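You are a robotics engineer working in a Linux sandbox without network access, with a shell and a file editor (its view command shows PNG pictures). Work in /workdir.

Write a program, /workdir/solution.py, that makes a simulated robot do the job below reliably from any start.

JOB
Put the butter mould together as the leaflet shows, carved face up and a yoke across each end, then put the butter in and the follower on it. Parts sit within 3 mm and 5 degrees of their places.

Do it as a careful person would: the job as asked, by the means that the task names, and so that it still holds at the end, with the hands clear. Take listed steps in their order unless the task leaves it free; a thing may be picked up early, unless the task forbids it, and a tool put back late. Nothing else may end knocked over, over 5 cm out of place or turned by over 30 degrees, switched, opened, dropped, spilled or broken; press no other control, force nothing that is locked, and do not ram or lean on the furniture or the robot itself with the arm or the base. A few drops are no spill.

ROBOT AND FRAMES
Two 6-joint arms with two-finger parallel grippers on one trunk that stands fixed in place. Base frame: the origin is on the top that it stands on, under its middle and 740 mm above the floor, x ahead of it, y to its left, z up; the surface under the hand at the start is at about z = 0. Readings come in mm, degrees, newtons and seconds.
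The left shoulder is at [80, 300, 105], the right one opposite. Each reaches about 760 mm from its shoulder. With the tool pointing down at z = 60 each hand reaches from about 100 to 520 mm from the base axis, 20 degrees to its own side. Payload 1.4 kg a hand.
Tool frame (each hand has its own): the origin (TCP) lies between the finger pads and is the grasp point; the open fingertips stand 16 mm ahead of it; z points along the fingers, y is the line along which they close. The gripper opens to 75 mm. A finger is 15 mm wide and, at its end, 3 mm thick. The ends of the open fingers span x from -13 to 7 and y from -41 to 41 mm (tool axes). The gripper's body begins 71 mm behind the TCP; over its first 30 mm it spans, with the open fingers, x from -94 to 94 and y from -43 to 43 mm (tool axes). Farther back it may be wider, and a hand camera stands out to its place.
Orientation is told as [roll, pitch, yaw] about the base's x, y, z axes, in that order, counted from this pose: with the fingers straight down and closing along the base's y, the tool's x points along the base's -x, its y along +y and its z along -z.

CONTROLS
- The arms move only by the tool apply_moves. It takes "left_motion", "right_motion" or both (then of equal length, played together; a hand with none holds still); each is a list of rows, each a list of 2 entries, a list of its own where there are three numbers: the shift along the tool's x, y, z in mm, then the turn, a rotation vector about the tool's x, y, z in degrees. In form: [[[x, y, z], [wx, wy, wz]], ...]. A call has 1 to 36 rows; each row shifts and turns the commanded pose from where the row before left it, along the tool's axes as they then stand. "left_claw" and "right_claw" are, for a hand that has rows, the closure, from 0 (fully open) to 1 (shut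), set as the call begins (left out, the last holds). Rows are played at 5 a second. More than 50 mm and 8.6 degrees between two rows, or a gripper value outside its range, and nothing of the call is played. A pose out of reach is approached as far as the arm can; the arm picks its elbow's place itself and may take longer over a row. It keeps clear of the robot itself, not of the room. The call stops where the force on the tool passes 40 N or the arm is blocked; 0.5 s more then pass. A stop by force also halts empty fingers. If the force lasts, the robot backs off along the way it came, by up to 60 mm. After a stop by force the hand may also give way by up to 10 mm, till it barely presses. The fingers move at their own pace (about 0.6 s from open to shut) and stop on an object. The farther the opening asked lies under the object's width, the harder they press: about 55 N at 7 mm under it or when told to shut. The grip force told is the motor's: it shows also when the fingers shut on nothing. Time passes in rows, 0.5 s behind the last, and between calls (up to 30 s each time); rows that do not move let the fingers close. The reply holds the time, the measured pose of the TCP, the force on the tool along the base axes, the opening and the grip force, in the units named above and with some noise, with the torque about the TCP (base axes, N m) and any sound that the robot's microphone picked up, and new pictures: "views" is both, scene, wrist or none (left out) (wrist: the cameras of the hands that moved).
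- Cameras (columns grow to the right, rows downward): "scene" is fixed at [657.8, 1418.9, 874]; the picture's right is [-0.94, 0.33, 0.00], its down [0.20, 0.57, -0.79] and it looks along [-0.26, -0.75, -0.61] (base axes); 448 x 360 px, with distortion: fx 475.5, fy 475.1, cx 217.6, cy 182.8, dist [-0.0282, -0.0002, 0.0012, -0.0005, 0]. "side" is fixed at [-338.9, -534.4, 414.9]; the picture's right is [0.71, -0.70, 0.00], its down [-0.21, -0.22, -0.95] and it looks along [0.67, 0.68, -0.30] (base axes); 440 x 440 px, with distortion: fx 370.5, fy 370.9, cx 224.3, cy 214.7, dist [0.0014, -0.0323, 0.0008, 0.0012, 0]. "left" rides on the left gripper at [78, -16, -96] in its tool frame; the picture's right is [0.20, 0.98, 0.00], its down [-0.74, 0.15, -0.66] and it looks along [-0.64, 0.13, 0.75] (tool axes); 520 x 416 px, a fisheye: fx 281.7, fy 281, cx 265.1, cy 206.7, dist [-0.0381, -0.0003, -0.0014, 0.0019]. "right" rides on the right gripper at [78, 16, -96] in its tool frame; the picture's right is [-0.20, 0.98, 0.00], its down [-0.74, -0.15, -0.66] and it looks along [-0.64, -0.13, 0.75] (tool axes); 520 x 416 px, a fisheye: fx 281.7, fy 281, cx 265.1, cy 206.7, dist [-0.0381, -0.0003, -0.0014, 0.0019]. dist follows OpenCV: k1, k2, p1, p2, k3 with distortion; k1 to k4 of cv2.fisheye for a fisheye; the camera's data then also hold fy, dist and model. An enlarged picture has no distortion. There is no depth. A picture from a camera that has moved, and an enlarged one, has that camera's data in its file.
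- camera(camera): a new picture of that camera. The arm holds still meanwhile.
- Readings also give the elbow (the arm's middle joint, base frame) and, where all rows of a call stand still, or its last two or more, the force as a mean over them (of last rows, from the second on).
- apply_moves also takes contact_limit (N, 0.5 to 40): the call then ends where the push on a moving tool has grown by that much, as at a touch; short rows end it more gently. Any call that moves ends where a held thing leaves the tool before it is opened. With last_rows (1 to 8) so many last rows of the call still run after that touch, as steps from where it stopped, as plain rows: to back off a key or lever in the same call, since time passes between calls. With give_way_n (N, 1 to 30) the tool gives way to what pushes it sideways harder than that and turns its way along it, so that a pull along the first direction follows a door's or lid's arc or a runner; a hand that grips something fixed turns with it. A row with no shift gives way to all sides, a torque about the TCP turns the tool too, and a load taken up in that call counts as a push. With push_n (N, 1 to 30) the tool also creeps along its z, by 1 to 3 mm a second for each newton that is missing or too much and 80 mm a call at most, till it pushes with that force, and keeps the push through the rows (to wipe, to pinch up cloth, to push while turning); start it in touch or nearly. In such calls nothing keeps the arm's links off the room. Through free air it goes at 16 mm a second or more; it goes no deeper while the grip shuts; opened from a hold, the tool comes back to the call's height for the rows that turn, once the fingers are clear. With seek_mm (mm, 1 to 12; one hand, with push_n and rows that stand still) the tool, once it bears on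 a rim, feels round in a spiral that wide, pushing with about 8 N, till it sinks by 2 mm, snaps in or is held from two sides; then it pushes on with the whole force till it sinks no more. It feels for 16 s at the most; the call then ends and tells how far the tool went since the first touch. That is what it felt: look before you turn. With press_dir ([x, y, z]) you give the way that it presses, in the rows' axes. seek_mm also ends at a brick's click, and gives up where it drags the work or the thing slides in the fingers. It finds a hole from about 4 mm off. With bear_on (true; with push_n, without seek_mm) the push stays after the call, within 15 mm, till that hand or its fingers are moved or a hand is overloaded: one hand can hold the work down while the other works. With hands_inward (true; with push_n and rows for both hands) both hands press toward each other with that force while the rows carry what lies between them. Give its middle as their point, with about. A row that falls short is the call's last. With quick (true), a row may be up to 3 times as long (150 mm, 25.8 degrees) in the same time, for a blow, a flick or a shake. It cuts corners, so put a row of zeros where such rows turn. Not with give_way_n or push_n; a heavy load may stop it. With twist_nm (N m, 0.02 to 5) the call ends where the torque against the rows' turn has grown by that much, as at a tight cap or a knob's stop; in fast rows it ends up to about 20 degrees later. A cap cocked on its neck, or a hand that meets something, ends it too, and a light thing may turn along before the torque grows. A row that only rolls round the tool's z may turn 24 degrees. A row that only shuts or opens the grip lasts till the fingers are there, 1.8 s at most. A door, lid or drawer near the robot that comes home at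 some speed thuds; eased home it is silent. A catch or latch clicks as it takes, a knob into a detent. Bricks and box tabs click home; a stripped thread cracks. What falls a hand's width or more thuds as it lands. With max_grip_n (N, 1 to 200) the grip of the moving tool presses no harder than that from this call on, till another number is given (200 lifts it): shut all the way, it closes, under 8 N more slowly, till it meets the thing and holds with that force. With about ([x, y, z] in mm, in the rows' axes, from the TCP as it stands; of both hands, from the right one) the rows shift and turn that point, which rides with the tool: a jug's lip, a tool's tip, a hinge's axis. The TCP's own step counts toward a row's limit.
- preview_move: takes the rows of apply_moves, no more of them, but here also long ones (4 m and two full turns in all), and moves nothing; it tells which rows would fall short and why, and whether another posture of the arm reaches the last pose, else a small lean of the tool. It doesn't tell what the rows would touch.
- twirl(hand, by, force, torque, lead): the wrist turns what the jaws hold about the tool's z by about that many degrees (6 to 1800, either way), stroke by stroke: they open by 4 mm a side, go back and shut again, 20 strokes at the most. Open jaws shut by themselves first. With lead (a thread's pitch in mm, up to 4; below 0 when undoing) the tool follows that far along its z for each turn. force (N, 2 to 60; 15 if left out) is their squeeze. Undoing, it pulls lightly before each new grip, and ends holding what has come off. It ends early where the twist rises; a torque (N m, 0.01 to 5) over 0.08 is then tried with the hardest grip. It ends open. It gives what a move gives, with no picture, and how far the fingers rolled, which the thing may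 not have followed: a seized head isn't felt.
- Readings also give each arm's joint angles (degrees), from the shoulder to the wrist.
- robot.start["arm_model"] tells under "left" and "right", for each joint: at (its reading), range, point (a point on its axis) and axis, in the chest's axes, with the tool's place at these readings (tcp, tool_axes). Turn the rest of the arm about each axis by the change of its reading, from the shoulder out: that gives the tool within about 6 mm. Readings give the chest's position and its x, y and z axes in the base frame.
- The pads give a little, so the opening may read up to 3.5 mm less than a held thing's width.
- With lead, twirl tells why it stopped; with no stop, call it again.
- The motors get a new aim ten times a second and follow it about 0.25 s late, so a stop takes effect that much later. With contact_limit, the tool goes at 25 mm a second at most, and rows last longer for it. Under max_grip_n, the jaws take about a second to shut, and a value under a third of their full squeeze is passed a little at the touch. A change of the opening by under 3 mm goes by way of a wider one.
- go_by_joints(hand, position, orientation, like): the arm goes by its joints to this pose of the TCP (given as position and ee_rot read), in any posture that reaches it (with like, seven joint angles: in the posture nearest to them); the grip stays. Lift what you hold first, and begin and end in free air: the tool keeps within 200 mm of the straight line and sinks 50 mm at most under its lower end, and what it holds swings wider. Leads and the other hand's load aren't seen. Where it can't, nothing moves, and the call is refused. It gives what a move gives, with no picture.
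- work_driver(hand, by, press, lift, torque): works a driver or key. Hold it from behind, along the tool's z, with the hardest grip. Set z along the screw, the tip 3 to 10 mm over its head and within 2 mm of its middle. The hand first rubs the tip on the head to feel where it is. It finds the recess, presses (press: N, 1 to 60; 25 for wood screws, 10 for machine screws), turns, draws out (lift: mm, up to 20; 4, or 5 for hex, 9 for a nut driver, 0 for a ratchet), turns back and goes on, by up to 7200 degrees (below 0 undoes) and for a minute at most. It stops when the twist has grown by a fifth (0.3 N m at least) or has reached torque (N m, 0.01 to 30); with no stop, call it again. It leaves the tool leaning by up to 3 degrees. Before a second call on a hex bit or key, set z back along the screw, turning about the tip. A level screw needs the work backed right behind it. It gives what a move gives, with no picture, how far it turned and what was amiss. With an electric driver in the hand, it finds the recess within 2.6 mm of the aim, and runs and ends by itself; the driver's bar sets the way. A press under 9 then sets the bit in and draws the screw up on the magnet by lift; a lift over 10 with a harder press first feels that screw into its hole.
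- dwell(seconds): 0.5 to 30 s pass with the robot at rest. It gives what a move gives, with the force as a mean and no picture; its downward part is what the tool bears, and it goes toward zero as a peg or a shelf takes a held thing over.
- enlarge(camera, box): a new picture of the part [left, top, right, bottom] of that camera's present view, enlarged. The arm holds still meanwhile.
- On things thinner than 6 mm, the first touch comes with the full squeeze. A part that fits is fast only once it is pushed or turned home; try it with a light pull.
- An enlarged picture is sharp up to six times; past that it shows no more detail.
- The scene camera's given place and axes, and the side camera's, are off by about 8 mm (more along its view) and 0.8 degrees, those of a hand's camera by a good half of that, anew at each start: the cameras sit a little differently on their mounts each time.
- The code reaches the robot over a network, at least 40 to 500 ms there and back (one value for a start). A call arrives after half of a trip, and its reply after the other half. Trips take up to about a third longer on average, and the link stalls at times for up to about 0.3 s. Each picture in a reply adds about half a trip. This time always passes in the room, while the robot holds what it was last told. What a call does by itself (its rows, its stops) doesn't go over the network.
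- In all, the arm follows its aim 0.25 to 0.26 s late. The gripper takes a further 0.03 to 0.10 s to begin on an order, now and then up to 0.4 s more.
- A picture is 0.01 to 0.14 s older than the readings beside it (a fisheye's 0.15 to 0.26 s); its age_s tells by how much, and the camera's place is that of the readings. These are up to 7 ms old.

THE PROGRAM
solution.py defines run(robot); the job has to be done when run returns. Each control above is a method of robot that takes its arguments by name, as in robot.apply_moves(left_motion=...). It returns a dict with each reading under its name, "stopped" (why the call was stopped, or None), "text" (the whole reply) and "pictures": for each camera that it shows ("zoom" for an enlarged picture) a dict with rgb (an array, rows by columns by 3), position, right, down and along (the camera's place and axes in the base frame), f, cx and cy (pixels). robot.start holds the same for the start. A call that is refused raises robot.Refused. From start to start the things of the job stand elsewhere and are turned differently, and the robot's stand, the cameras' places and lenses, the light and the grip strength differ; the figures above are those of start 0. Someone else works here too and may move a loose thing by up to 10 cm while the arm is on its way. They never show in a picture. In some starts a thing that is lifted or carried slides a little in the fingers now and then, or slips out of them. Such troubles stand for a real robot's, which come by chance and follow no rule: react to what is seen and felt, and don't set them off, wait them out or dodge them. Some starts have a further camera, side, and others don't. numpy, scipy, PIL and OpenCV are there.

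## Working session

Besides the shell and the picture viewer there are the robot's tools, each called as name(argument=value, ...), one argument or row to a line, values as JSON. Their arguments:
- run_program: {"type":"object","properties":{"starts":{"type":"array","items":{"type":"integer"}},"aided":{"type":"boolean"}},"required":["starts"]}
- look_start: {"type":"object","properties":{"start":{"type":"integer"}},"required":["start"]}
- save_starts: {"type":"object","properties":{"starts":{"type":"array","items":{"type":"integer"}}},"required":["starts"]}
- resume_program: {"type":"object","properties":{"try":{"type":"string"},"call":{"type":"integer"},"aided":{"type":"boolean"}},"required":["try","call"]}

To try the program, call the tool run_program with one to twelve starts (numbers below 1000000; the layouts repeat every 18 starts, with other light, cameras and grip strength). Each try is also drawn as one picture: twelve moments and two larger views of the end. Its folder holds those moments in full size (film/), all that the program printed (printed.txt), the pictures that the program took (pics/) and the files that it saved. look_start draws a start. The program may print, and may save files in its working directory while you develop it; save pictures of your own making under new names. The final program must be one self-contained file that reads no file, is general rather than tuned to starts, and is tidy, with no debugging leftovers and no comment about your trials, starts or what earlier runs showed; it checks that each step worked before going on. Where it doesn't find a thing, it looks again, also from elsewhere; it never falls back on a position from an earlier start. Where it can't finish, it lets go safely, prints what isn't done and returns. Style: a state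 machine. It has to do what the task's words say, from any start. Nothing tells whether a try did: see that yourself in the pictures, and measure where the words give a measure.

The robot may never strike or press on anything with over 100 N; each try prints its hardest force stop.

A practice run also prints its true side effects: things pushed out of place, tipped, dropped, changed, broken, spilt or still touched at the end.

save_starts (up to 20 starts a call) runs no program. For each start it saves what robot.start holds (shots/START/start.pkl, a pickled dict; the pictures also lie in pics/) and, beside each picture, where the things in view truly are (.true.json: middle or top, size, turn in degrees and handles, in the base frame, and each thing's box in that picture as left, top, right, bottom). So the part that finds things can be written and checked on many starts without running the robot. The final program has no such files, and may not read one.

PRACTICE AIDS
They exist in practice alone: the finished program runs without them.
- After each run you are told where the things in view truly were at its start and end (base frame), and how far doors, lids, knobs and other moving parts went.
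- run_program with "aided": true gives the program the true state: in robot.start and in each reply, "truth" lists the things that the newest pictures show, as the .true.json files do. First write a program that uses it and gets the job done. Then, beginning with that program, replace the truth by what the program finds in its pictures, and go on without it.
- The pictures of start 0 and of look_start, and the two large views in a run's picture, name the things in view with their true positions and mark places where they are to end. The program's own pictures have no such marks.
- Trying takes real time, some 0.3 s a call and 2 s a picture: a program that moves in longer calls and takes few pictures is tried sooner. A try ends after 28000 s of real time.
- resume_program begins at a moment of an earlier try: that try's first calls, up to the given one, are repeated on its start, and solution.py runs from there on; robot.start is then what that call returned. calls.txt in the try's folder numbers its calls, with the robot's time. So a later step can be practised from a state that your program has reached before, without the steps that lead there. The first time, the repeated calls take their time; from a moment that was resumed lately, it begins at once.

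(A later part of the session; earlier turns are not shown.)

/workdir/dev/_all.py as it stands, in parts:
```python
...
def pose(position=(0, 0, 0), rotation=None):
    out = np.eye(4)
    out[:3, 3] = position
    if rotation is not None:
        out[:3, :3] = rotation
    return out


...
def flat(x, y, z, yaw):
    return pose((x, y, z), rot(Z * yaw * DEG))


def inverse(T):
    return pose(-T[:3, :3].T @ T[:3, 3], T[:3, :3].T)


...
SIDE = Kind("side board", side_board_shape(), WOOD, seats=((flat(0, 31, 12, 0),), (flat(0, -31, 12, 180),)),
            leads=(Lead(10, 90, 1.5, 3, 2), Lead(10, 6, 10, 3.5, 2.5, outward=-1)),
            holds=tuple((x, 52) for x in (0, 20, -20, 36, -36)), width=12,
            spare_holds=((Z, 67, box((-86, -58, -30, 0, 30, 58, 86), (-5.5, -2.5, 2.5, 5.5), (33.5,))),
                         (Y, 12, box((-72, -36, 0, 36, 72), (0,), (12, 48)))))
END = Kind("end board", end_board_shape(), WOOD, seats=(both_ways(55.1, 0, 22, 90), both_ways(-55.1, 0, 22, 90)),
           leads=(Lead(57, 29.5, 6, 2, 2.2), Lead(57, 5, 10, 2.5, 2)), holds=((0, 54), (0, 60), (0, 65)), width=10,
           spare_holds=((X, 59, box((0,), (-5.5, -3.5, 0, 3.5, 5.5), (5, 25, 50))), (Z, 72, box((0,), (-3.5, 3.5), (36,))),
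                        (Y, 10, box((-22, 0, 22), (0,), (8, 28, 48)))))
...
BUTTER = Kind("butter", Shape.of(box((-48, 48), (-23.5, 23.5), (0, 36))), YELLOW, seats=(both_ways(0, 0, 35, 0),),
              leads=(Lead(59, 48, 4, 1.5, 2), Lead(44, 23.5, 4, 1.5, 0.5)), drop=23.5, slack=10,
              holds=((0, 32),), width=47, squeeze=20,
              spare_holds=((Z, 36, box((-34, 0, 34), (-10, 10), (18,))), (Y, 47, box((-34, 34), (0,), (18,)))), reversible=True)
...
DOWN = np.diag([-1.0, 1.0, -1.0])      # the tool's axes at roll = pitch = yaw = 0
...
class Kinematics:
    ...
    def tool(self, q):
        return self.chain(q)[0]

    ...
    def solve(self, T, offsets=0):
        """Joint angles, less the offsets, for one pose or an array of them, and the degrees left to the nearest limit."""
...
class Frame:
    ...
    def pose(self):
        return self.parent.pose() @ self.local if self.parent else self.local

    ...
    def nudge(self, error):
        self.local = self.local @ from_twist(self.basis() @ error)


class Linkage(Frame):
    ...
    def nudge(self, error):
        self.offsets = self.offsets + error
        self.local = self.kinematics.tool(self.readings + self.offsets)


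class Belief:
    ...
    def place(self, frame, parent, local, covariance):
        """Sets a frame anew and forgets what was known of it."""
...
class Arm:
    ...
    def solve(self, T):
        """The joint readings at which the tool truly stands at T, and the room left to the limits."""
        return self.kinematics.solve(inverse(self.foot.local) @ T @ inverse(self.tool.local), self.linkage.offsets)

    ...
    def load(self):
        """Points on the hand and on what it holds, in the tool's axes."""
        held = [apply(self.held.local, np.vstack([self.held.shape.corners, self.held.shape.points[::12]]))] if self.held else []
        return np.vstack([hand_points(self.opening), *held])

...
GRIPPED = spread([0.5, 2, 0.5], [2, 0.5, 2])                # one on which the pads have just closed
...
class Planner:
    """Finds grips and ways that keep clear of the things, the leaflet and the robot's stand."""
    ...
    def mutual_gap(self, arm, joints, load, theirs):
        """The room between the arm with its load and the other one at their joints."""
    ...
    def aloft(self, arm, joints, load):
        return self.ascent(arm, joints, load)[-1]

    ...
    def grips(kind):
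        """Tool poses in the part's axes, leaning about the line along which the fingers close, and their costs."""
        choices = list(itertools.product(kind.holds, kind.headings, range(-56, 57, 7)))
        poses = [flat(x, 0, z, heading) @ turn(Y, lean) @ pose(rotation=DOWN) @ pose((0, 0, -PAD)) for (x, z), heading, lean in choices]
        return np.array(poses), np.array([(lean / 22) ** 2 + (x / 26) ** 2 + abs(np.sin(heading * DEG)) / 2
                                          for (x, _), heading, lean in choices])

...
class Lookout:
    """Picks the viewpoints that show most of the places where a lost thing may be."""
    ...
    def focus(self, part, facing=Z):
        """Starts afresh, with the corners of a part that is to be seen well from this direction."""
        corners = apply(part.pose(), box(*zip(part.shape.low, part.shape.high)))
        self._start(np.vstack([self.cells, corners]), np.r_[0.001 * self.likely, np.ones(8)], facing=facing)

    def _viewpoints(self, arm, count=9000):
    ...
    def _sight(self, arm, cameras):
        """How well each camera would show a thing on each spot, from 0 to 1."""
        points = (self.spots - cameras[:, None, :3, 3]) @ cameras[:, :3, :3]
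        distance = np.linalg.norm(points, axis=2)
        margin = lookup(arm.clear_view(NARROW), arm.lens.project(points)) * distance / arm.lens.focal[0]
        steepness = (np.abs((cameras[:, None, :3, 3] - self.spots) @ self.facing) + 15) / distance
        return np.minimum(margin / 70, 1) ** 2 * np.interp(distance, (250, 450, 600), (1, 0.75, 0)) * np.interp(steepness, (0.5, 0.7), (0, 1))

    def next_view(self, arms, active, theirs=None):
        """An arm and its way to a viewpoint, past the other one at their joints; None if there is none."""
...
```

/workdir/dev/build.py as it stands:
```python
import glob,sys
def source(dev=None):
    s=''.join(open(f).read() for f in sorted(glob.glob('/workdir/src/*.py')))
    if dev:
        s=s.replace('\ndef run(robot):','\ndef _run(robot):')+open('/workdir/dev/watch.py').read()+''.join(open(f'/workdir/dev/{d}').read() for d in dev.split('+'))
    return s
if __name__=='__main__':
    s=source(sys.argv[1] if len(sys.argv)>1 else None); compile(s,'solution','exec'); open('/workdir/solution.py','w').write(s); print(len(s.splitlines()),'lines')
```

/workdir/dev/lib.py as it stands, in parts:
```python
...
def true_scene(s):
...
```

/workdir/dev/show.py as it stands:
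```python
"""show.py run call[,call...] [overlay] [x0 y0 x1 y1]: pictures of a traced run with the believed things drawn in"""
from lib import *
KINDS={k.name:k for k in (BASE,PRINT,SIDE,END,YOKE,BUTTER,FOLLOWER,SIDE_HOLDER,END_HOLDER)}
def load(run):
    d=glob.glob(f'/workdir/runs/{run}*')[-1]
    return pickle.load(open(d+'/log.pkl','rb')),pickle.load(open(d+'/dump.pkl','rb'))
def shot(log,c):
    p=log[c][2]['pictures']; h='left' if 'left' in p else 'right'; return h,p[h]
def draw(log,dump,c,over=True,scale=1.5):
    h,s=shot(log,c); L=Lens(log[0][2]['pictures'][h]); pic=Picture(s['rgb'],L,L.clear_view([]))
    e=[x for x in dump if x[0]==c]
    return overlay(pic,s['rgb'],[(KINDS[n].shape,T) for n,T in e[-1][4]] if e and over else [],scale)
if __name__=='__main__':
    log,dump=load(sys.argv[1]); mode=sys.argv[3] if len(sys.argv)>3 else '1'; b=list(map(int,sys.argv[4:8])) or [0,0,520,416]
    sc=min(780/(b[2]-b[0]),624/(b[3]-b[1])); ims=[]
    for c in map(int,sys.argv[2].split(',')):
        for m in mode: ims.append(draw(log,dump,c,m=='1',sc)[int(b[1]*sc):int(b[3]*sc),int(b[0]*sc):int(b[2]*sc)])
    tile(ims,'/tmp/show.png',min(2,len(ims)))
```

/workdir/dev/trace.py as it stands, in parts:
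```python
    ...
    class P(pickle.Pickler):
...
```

```bash
cd /workdir/runs; awk '/plan side board/{f=1} f' 023_start318/trace.txt | grep -v "== \(CAL\|APP\|SEA\|REC\|EXA\)" | cut -c1-130 | sed 's/  */ /g' | awk '/did not go in/{n++} n<2' | tail -62
```

```text
[34 98s] plan side board left x 0 lean 7 seat 0 cost 0.1 [409.8 264.3 8. ]
[35 103s] == GRIP side board
[36 106s] track side board True s0.6 q0.86 [-0.5 -0.4 -0.2 -0.4 0.2 -0.2]
[37 108s] glide err [-0.9 0.3 -0.4] [0.3 0.3 0. ] w 38.2
[38 110s] grip (0, 200) w 11.5 N 53.3
[39 112s] glide err [ 0.1 0.1 -0.4] [ 0.1 0.1 -0. ] w 11.5
[39 112s] == CARRY side board
[40 116s] track base True s0.7 q0.97 [-0.2 0.9 0.2 0.3 0. 0.1]
[40 116s] track side board True s3.1 q0.80 [ 1.7 -0.2 0.5 -1.5 1.1 -0.7]
[40 116s] MISS [0. 0. 0. 0. 0. 0.]
[40 116s] == INSERT side board
[41 119s] track base True s1.3 q0.99 [ 0.2 0. 1.4 0.3 -0.2 0. ]
[41 119s] track side board True s3.1 q0.73 [ 0.9 0.3 -0.7 -0.8 -0.6 0.1] q0.81 [ 1.8 0.1 -5.3 -0.1 -0.6 -0. ]
[42 123s] settle want [-3. -3.5 19. ] got [-0.4 -2. 20.1] [9.4 1. 0.1] F [1.5 1.4 0.8]
[43 125s] glide want [-3. -3.5 6.5] got [ 0.2 -2. 16.7] [10.3 1.1 0. ] F [ 2.9 6. 19.3]
[44 126s] glide want [-0.5 -4.9 6.5] got [ 0.2 -2.9 16. ] [10.4 1.7 -0.1] F [-1.6 6.4 19.6]
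[45 128s] glide want [ 0.9 -5.5 6.5] got [ 0.1 -3.1 15.4] [10.4 2. -0.1] F [-1.9 6.3 20.1]
[46 129s] glide want [ 2.4 -5.9 6.5] got [-0. -3.4 15.1] [10.4 2.3 -0. ] F [-1.8 6.9 19.1]
[47 130s] glide want [ 4. -6.3 6.5] got [ 0.9 -2.7 16. ] [10. 1.3 0. ] F [ 2.5 6.1 22.4]
[48 131s] glide want [ 3.9 -7.1 6.5] got [ 1.2 -3.1 16.2] [9.9 1.1 0.1] F [ 1.7 8.2 22. ]
[49 133s] glide want [ 3.9 -1.1 6.5] got [ 1. -2. 16.4] [11.2 1. 0.1] F [-0.2 4.6 20.7]
[50 134s] glide want [3.9 2.3 6.5] got [ 0.6 -1.6 16.8] [11.6 0.9 0.1] F [ 0.4 4. 19.3]
[51 136s] glide want [4.2 5.3 6.5] got [ 0.8 -1.2 16.6] [12.2 1. 0.1] F [-1.6 4.1 19.8]
[52 137s] glide want [4.4 8.1 6.5] got [ 0.6 -0.9 16.5] [12.6 1. 0.1] F [-0.7 3.5 18.5]
[53 140s] glide want [4.5 8.3 6.5] got [ 0.7 -1.8 17.8] [2.8 1. 0.1] F [-0.5 2.8 21.3]
[54 141s] glide want [4.6 8.3 6.5] got [ 0.8 -1.9 17.6] [2.7 1.1 0.1] F [-1.8 2.9 22.1]
[55 142s] glide want [4.5 8.3 6.5] got [ 0.8 -1.8 17.5] [2.6 1.1 0.3] F [ 0.1 1.6 23. ]
[56 143s] glide want [4.5 7. 4.5] got [ 1.9 -0.8 15.9] [2.4 0.8 0.2] F [ 0.4 2.5 26.9]
[57 144s] glide want [ 1.3 2.9 12.8] got [ 0.3 -1.7 19.6] [1.3 0.7 0.1] F [ 2.5 2.1 13.4]
[58 150s] glide want [ 1.2 0.2 18.2] got [ 0.1 -0.3 15.9] [-0.2 0. -0.6] F [-2.2 -1. 1.2]
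[59 152s] glide want [ 0. -0. 12.8] got [-1.3 0.6 13.4] [-0.1 0.3 -0.1] F [0. 0.6 0.8]
[60 153s] glide want [ 0.5 -0.2 5.2] got [ 0.4 -0.2 10.8] [ 0.1 0.5 -0.2] F [-2. -0.8 12.6]
[60 153s] !! Setback the side board did not go in
[63 164s] == CARRY side board
[64 167s] track base True s0.6 q0.93 [-0.1 1.1 0.1 0.3 -0.1 -0.1]
[64 167s] track side board True s3.5 q0.80 [ 0.7 0.2 -1.7 0.1 0.6 -0.3] q0.79 [ 1.4 0.1 -4.9 0.3 -0.4 -0. ]
[64 167s] == INSERT side board
[65 170s] track base True s1.2 q0.98 [ 0.1 0.6 1.2 0.1 -0.1 0. ]
[65 170s] track side board True s2.7 q0.83 [ 0.3 0.1 -1.5 0.1 0.5 -0.1]
[66 174s] settle want [-3. -3.5 19. ] got [-4.6 -0.2 19. ] [9.2 1.6 0.6] F [-2.9 2.8 0.3]
[67 176s] glide want [-3. -3.5 6.5] got [-6.5 -2.6 14.6] [10.6 1.9 0. ] F [ 0.3 4.3 21.3]
[68 178s] glide want [ 4.7 -4.4 6.5] got [-5.4 -2.6 11.9] [10.2 3.2 -0.4] F [-4.6 3.1 14.7]
[69 180s] glide want [ 8.2 -6.1 6.5] got [-5.6 -2.6 11.1] [ 9.9 3.9 -0.4] F [-4.2 3.6 15. ]
[70 181s] glide want [ 8.3 -8.2 6.5] got [-7. -5. 11.1] [ 9.9 4. -0.7] F [ 0.5 4.1 17.3]
[71 182s] glide want [ 8.4 -8.9 6.5] got [-5. -3.9 12.6] [ 9.9 2.2 -0.2] F [ 0.2 4.4 21.5]
[72 183s] glide want [ 7.4 -9.1 6.5] got [-4.6 -4. 13.1] [ 9.7 1.8 -0.2] F [ 0.6 3.4 19.2]
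[73 185s] glide want [ 7.4 -3.1 6.5] got [-3.2 -1.6 13.5] [10.4 1.7 0. ] F [-0. 1.6 17.7]
[74 186s] glide want [ 7.2 -0.2 6.5] got [-2.9 -1.1 13.7] [10.8 1.5 0. ] F [ 0.8 1.1 19.1]
[75 188s] glide want [7. 2.3 6.5] got [-2.5 -0.7 13.6] [11. 1.5 0.1] F [ 0.3 0. 17.9]
[76 189s] glide want [6.9 4.6 6.5] got [-2.1 0.3 13.4] [11.8 1.5 0.2] F [-0.9 0. 18.7]
[77 192s] glide want [6.8 6.2 6.5] got [-2.5 -2. 12.1] [ 2.2 1.7 -0.4] F [-2.2 1.5 13.4]
[78 193s] glide want [6.6 8.9 6.5] got [-0.6 1.3 13.1] [ 2.3 1.2 -0.1] F [-0.2 -0.1 13.6]
[79 194s] glide want [6.6 8.9 6.5] got [-0.5 1.3 13.1] [ 2.3 1.2 -0.1] F [-0.5 -0.3 12.4]
[80 195s] glide want [6.6 7.6 4.5] got [-1.5 -0.4 11.7] [ 2.3 1.2 -0.3] F [-0.2 1.2 20. ]
[81 196s] glide want [2.8 3.2 9.3] got [-1.5 -1.5 14.7] [ 1.7 0.6 -0.4] F [-2.6 1.1 5.2]
[82 202s] glide want [ 1.4 -2.8 13.2] got [ 2.3 -0.5 14.4] [-0.1 -0.2 -0.5] F [-3.3 1.2 1.8]
[83 203s] glide want [0. 0. 9.3] got [ 0.9 -0.4 12.6] [ 0.2 -0.4 -0.3] F [ 0.1 -1.3 6.3]
[84 205s] glide want [0. 0. 3.4] got [ 0.2 -0.3 10.6] [ 0.5 -0.3 -0.2] F [ 1.7 -0.6 13. ]
```

```bash
cd /workdir/dev; cat > q.py <<'EOF'
from lib import *
S=true_scene(318); P=Planner(S); LK=Lookout(S,P)
for hi in (0,1):
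  for kind in (SIDE,END,BUTTER):
    arm,other=S.arms[hi],S.arms[1-hi]
    part=next(t for t in S.things if t.kind is kind); G,C=P.grips(kind); arm.held=part; other.held=None; S.belief.place(part,arm.tool,inverse(G[C.argmin()]),GRIPPED); arm.opening=kind.width; other.opening=8
    other.linkage.readings=other.rest; other.linkage.nudge(0)
    middle = flat(300, 0.15 * arm.kinematics.foot[1], 100, 0) @ pose(rotation=DOWN)
    q=P.aloft(arm, arm.solve(middle)[0], arm.load() + 30 * Z); arm.linkage.readings=q; arm.linkage.nudge(0)
    print(q,arm.tool.pose()[:3,3],arm.tool.pose()[:3,1],arm.tool.pose()[:3,2])
    LK.focus(part,arm.tool.pose()[:3,1])
    J,Cm=LK._viewpoints(other); s=LK._sight(other,Cm); w=s@LK.interest; o=np.argsort(-w)
    print(len(J),[(round(w[i],1),int(P.mutual_gap(other,J[i],other.load(),q))) for i in o[:200:10]])
    v=LK.next_view([other],other,q); print(v and v[1][-1])
    S.belief.place(part,None,flat(900,900,0,0),GRIPPED); arm.held=None
EOF
python3 q.py; grep -A4 "== EXAMINE" ../runs/023_start318/trace.txt | head -12 | cut -c1-150
```

```text
[41.94 11.62 69.41 80.97 90.   41.94] [300.    45.02 222.47] [ 0.02  0.98 -0.21] [ 0.23 -0.21 -0.95]
628 [(np.float64(5.4), 5), (np.float64(3.1), 10), (np.float64(2.5), 10), (np.float64(1.8), 10), (np.float64(1.2), 10), (np.float64(0.9), 10), (np.float64(0.7), 10), (np.float64(0.5), 10), (np.float64(0.3), 10), (np.float64(0.1), 10), (np.float64(0.1), 10), (np.float64(0.0), 10), (np.float64(0.0), 10), (np.float64(0.0), 10), (np.float64(0.0), -16), (np.float64(0.0), 10), (np.float64(0.0), 10), (np.float64(0.0), 10), (np.float64(0.0), 10), (np.float64(0.0), 10)]
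None
[41.94 13.66 69.44 81.9  90.   41.94] [300.    45.02 210.  ] [ 0.02  0.98 -0.17] [ 0.19 -0.17 -0.97]
665 [(np.float64(7.2), 10), (np.float64(4.1), 10), (np.float64(3.6), 10), (np.float64(1.5), 1), (np.float64(0.8), 8), (np.float64(0.6), 9), (np.float64(0.3), 10), (np.float64(0.2), 10), (np.float64(0.1), 10), (np.float64(0.0), 8), (np.float64(0.0), 10), (np.float64(0.0), 10), (np.float64(0.0), 10), (np.float64(0.0), 10), (np.float64(0.0), 10), (np.float64(0.0), 10), (np.float64(0.0), 10), (np.float64(0.0), 10), (np.float64(0.0), 10), (np.float64(0.0), 10)]
None
[41.94 15.53 70.57 81.91 90.   41.94] [300.    45.02 194.14] [ 0.01  0.99 -0.14] [ 0.15 -0.14 -0.98]
689 [(np.float64(7.3), 10), (np.float64(4.8), 3), (np.float64(4.1), 10), (np.float64(3.4), -20), (np.float64(2.9), -28), (np.float64(2.2), 10), (np.float64(1.5), 10), (np.float64(1.1), 10), (np.float64(0.5), 10), (np.float64(0.3), 10), (np.float64(0.2), 10), (np.float64(0.1), 10), (np.float64(0.1), 10), (np.float64(0.0), 10), (np.float64(0.0), 10), (np.float64(0.0), 10), (np.float64(0.0), 10), (np.float64(0.0), 10), (np.float64(0.0), 10), (np.float64(0.0), 10)]
None
[41.92 11.6  69.43 80.97 90.   41.92] [300.   -44.99 222.48] [-0.02  0.98  0.21] [ 0.23  0.21 -0.95]
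656 [(np.float64(6.0), 10), (np.float64(3.9), 10), (np.float64(2.4), 10), (np.float64(2.1), -12), (np.float64(1.5), 10), (np.float64(1.1), 10), (np.float64(0.7), 10), (np.float64(0.5), 10), (np.float64(0.4), 10), (np.float64(0.3), -14), (np.float64(0.2), 10), (np.float64(0.1), -1), (np.float64(0.1), 10), (np.float64(0.0), 10), (np.float64(0.0), 10), (np.float64(0.0), 10), (np.float64(0.0), -4), (np.float64(0.0), 7), (np.float64(0.0), 10), (np.float64(0.0), 10)]
None
[41.92 13.64 69.47 81.89 90.   41.92] [300.   -44.99 210.  ] [-0.02  0.98  0.17] [ 0.19  0.17 -0.97]
665 [(np.float64(7.6), 10), (np.float64(5.0), 0), (np.float64(3.7), 10), (np.float64(2.7), 1), (np.float64(1.8), 10), (np.float64(1.3), 10), (np.float64(1.2), 10), (np.float64(0.8), 10), (np.float64(0.6), 10), (np.float64(0.4), 10), (np.float64(0.3), -16), (np.float64(0.2), 10), (np.float64(0.1), -16), (np.float64(0.1), 10), (np.float64(0.0), 10), (np.float64(0.0), 10), (np.float64(0.0), 10), (np.float64(0.0), 10), (np.float64(0.0), 10), (np.float64(0.0), 10)]
None
[41.92 15.51 70.59 81.9  90.   41.92] [300.   -44.99 194.14] [-0.01  0.99  0.14] [ 0.15  0.14 -0.98]
679 [(np.float64(6.7), 10), (np.float64(5.3), 10), (np.float64(4.0), 10), (np.float64(3.1), 10), (np.float64(2.4), -10), (np.float64(1.7), 10), (np.float64(1.1), 10), (np.float64(0.8), 10), (np.float64(0.6), 10), (np.float64(0.3), 10), (np.float64(0.1), 10), (np.float64(0.1), 10), (np.float64(0.0), -16), (np.float64(0.0), 10), (np.float64(0.0), 10), (np.float64(0.0), 10), (np.float64(0.0), 10), (np.float64(0.0), 10), (np.float64(0.0), 10), (np.float64(0.0), 10)]
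None
[62 162s] == EXAMINE side board
[63 164s] == SEARCH 
[63 164s] == CARRY side board
[64 167s]   track base True s0.6 q0.93 [-0.1  1.1  0.1  0.3 -0.1 -0.1]
[64 167s]   track side board True s3.5 q0.80 [ 0.7  0.2 -1.7  0.1  0.6 -0.3] q0.79 [ 1.4  0.1 -4.9  0.3 -0.4 -0. ]
--
[86 214s] == EXAMINE side board
[87 216s] == SEARCH 
[87 216s] == CARRY side board
[88 218s]   track base True s1.0 q0.96 [-0.2  1.9  0.2  0.3 -0.1 -0.3]
[88 218s]   track side board True s2.0 q0.76 [ 0.1 -0.1 -1.  -0.   0.5 -0.1] q0.78 [ 0.5 -0.3 -3.8  0.2 -0.1  0.1]
--
```

```bash
cd /workdir/dev; grep -n -A8 "^def gap_to(" ../src/*.py; python3 show.py 023_start318 40,41 01 130 0 390 260; awk '/plan side board/{f=1} f' ../runs/023_start312/trace.txt | cut -c1-130 | sed 's/  */ /g' | awk '/did not go in/{n++} n<1' | tail -32 | grep -v "glide want" 
```

```text
../src/a_geometry.py:197:def gap_to(solids, points):
../src/a_geometry.py-198-    gap = 50.0
../src/a_geometry.py-199-    for shape, T in solids:
../src/a_geometry.py-200-        local = (points - T[:3, 3]) @ T[:3, :3]
../src/a_geometry.py-201-        local = local[np.all((local > shape.low - gap) & (local < shape.high + gap), axis=1)]
../src/a_geometry.py-202-        if len(local):
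../src/a_geometry.py-203-            gap = min(gap, shape.distance(local).min())
../src/a_geometry.py-204-    return gap
[30 89s] plan side board left x 0 lean 7 seat 0 cost 0.1 [430. 409.8 8. ]
[30 89s] == CALIBRATE side board
[30 89s] == APPROACH side board
[31 97s] == GRIP side board
[32 99s] track side board True s0.4 q0.82 [ 1. 0.1 -0.3 0. -0.4 -0.1]
[33 101s] glide err [-1.3 1.2 0.7] [ 0.4 -0. -0.2] w 38.6
[34 102s] grip (0, 200) w 11.5 N 57.8
[35 104s] glide err [-0.3 0.6 0.4] [ 0.1 -0.1 0. ] w 11.5
[35 104s] == CARRY side board
[36 111s] track base True s1.2 q0.82 [ 1.6 1.3 -0.1 0.1 -0.4 -0.1]
[36 111s] track side board True s0.9 q0.92 [-0.1 0.3 -0.6 0.1 -0.3 0.1]
[36 111s] MISS [0. 0. 0. 0. 0. 0.]
[36 111s] == INSERT side board
[37 113s] track base True s1.1 q0.88 [ 0.2 0.8 0.6 0.4 -0.1 -0.1]
[37 113s] track side board True s0.5 q0.93 [ 0.2 0. -0.4 -0. -0.2 -0. ]
[38 117s] settle want [-3. -3.5 19. ] got [-3. -1.9 19.5] [9.8 1.6 0.3] F [-0.2 1.7 -2.1]
```

View /tmp/show.png

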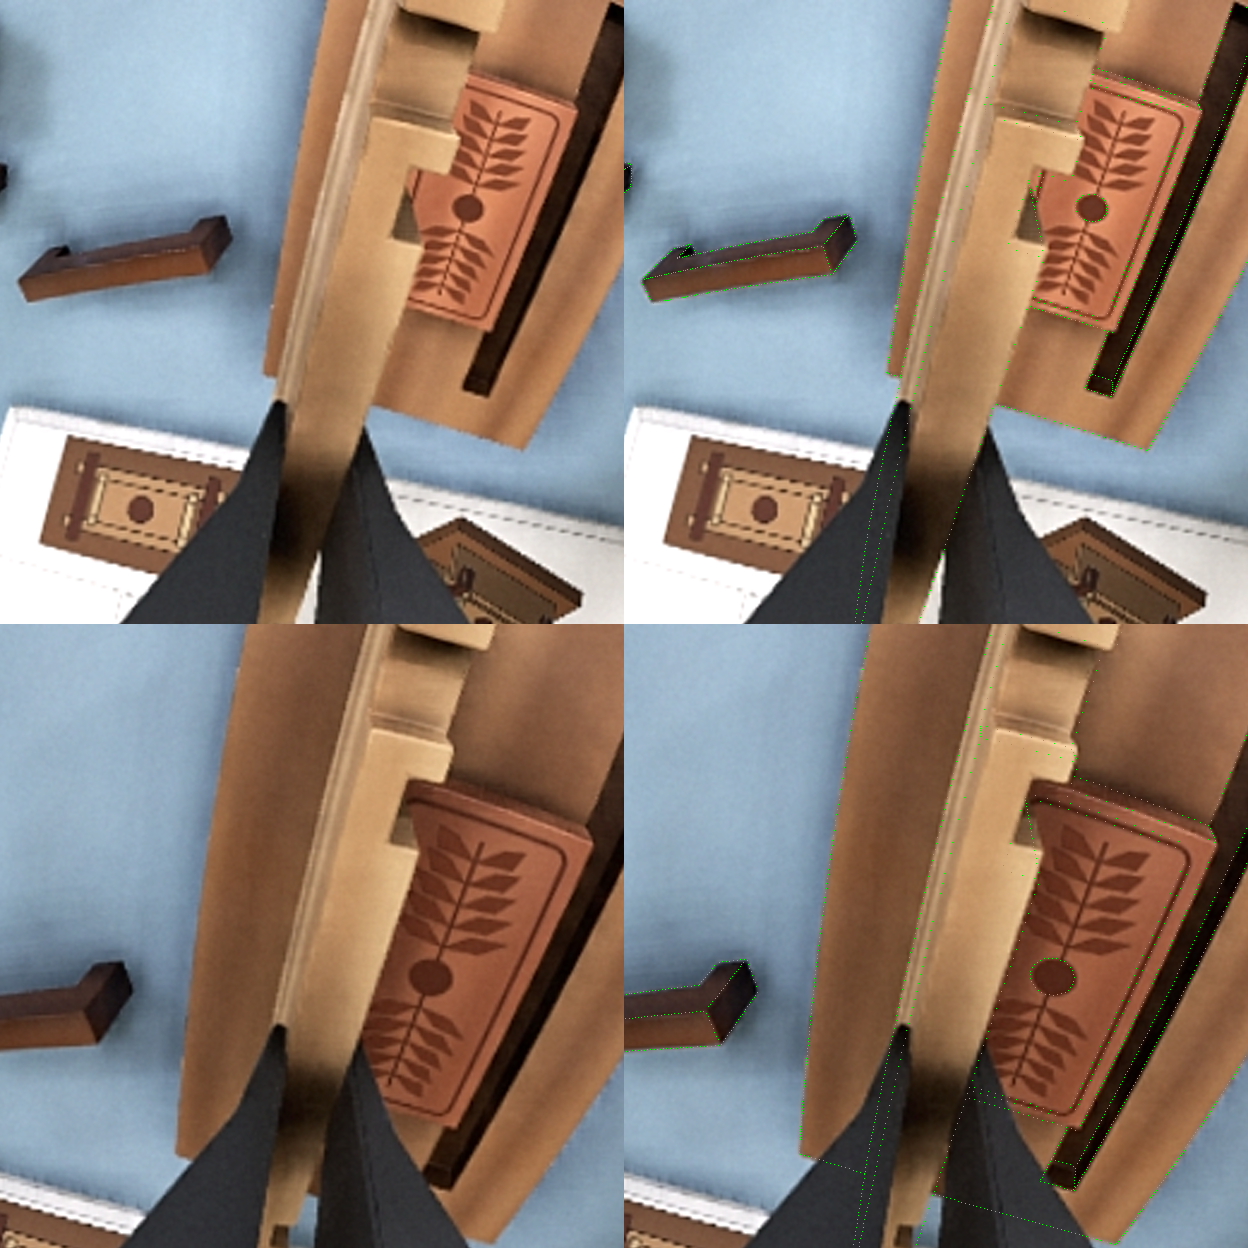

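```bash
cd /workdir/dev; grep -B7 -m2 "out of reach" ../runs/023_start313/trace.txt | cut -c1-150; grep "plan yoke" ../runs/023_start313/trace.txt; cat > q.py <<'EOF'
from lib import *
L=pickle.load(open(f'/workdir/runs/023_start313/log.pkl','rb'))
for c,(n,k,r) in enumerate(L):
    if any('out of reach' in a for a in r): print(c,[b for a,b in r.items() if 'out of reach' in a],L[c-1][2].get('left_joint angles'),r['left_joint angles'],r['left_position'],len(k['left_motion']))
print([t for t in L[40][2]['truth']][:3])
EOF
python3 q.py
```

```text
[299 674s]   found base [309.4 177.8  -0. ] -15 tilt 0
[299 674s] == SEARCH 
[299 674s] == CARRY yoke
[300 679s]   track base True s2.0 q0.83 [-3.3 -1.1  0.8  0.6  0.1 -0.7]
[300 679s]   track yoke True s0.8 q0.87 [ 0.3  0.3  0.   0.5 -0.1 -0.1]
[300 679s]   MISS [ 0.  -1.2  0.   0.   0.  -3.5]
[300 679s] == INSERT yoke
[301 681s] !! Setback the left arm was stopped: left hand out of reach, approached as far as the arm can
--
[305 698s]   track yoke True s1.4 q0.90 [-0.5  0.4 -0.5  0.4  0.5  0. ]
[305 698s]   found base [308.1 178.7  -0. ] -15 tilt 0
[305 698s] == SEARCH 
[305 698s] == CARRY yoke
[306 702s]   track base True s1.0 q0.82 [-0.5 -0.5  0.3  0.6  0.3 -0.6]
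[306 702s]   track yoke True s1.0 q0.93 [ 0.3  0.3 -0.1  0.4 -0.1 -0.2]
[306 702s] == INSERT yoke
[307 704s] !! Setback the left arm was stopped: left hand out of reach, approached as far as the arm can
[249 534s] plan yoke left x 0 lean 21 seat 0 cost 2.7 [460.5 147.4  -0.4]
[261 569s] plan yoke left x 0 lean 7 seat 1 cost 2.0 [477.4 148.    0. ]
[288 638s] plan yoke left x 24 lean 28 seat 0 cost 4.5 [466.3  -7.8  -0.1]
[325 766s] plan yoke left x -44 lean 14 seat 0 cost 4.9 [309.7 301.2  -1.8]
[354 830s] plan yoke left x 44 lean 14 seat 0 cost 4.9 [291.7  18.8  -0.9]
[356 839s] plan yoke left x 0 lean 0 seat 0 cost 1.7 [284.1  24.6  -1.5]
301 ['row 3 (row 3: joint 4 at its end (1 is at the shoulder); short by 6.0 mm and 5.0 degrees)'] [21.2, 15.8, 0.0, 78.8, 79.7, 56.9, -80.2] [22.4, 22.3, 0.0, 74.6, 86.9, 56.7, -83.1] [362.4, 116.1, 143.3] 5
307 ['row 2 (row 2: joint 4 at its end (1 is at the shoulder); short by 4.0 mm and 3.0 degrees)'] [22.7, 16.2, 0.0, 77.9, 80.8, 57.1, -79.3] [23.0, 24.2, 0.0, 71.4, 86.9, 56.8, -79.4] [369.5, 109.3, 145.3] 4
311 ['row 2 (row 2: joint 4 at its end (1 is at the shoulder); short by 4.0 mm and 3.0 degrees)'] [22.0, 15.9, 0.0, 79.6, 81.9, 55.8, -81.1] [22.2, 23.0, 0.0, 74.7, 86.8, 55.6, -81.2] [360.9, 114.3, 140.2] 4
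315 ['row 2 (row 2: joint 4 at its end (1 is at the shoulder); short by 9.0 mm and 5.0 degrees)'] [22.0, 16.3, 0.0, 78.6, 82.6, 55.5, -81.1] [22.1, 22.0, 0.0, 74.2, 87.0, 55.5, -81.3] [361.6, 114.8, 148.1] 4
319 ['row 2 (row 2: joint 4 at its end (1 is at the shoulder); short by 4.0 mm and 3.0 degrees)'] [22.1, 16.3, 0.0, 79.0, 81.9, 55.7, -81.0] [22.4, 23.2, 0.0, 74.2, 86.8, 55.7, -81.0] [362.1, 113.0, 141.1] 4
[{'name': 'mould base', 'centre': [303.0, 178.0, 11.0], 'size': [230.0, 130.0, 22.0], 'yaw': 164.0, 'tilt': 0, 'foot_top_z': [0.0, 22.0]}, {'name': 'carved print block', 'centre': [304.0, 178.0, 25.0], 'size': [98.0, 49.0, 19.0], 'yaw': 164.0, 'tilt': 0, 'foot_top_z': [15.0, 34.0]}, {'name': 'side board', 'centre': [482.0, 452.0, 42.0], 'size': [180.0, 12.0, 67.0], 'yaw': -69.0, 'tilt': 0, 'foot_top_z': [8.0, 75.0]}]
```

```bash
cd /workdir; wc -l src/*.py; cat /tmp/ed.py; ls runs | tail -20
```

```text
   204 src/a_geometry.py
   150 src/b_things.py
    73 src/c_kinematics.py
   252 src/d_vision.py
   184 src/d_vision2.py
    93 src/e_belief.py
   206 src/f_arm.py
   218 src/g_scene.py
   342 src/h_plan.py
    71 src/i_search.py
   510 src/j_job.py
  2303 total
def sub(f,a,b):
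    f='/workdir/'+f; s=open(f).read(); assert s.count(a)==1,(f,a,s.count(a)); open(f,'w').write(s.replace(a,b))
def between(f,a,b,new):
    f='/workdir/'+f; s=open(f).read(); i=s.index(a); j=s.index(b,i) if b else len(s); open(f,'w').write(s[:i]+new+s[j:])
017_start314
017_start315
021_start310
021_start311
021_start312
021_start313
021_start314
021_start315
022_start310
022_start312
022_start313
022_start315
022_start316
022_start317
023_start312
023_start313
023_start316
023_start318
023_start319
023_start320
```

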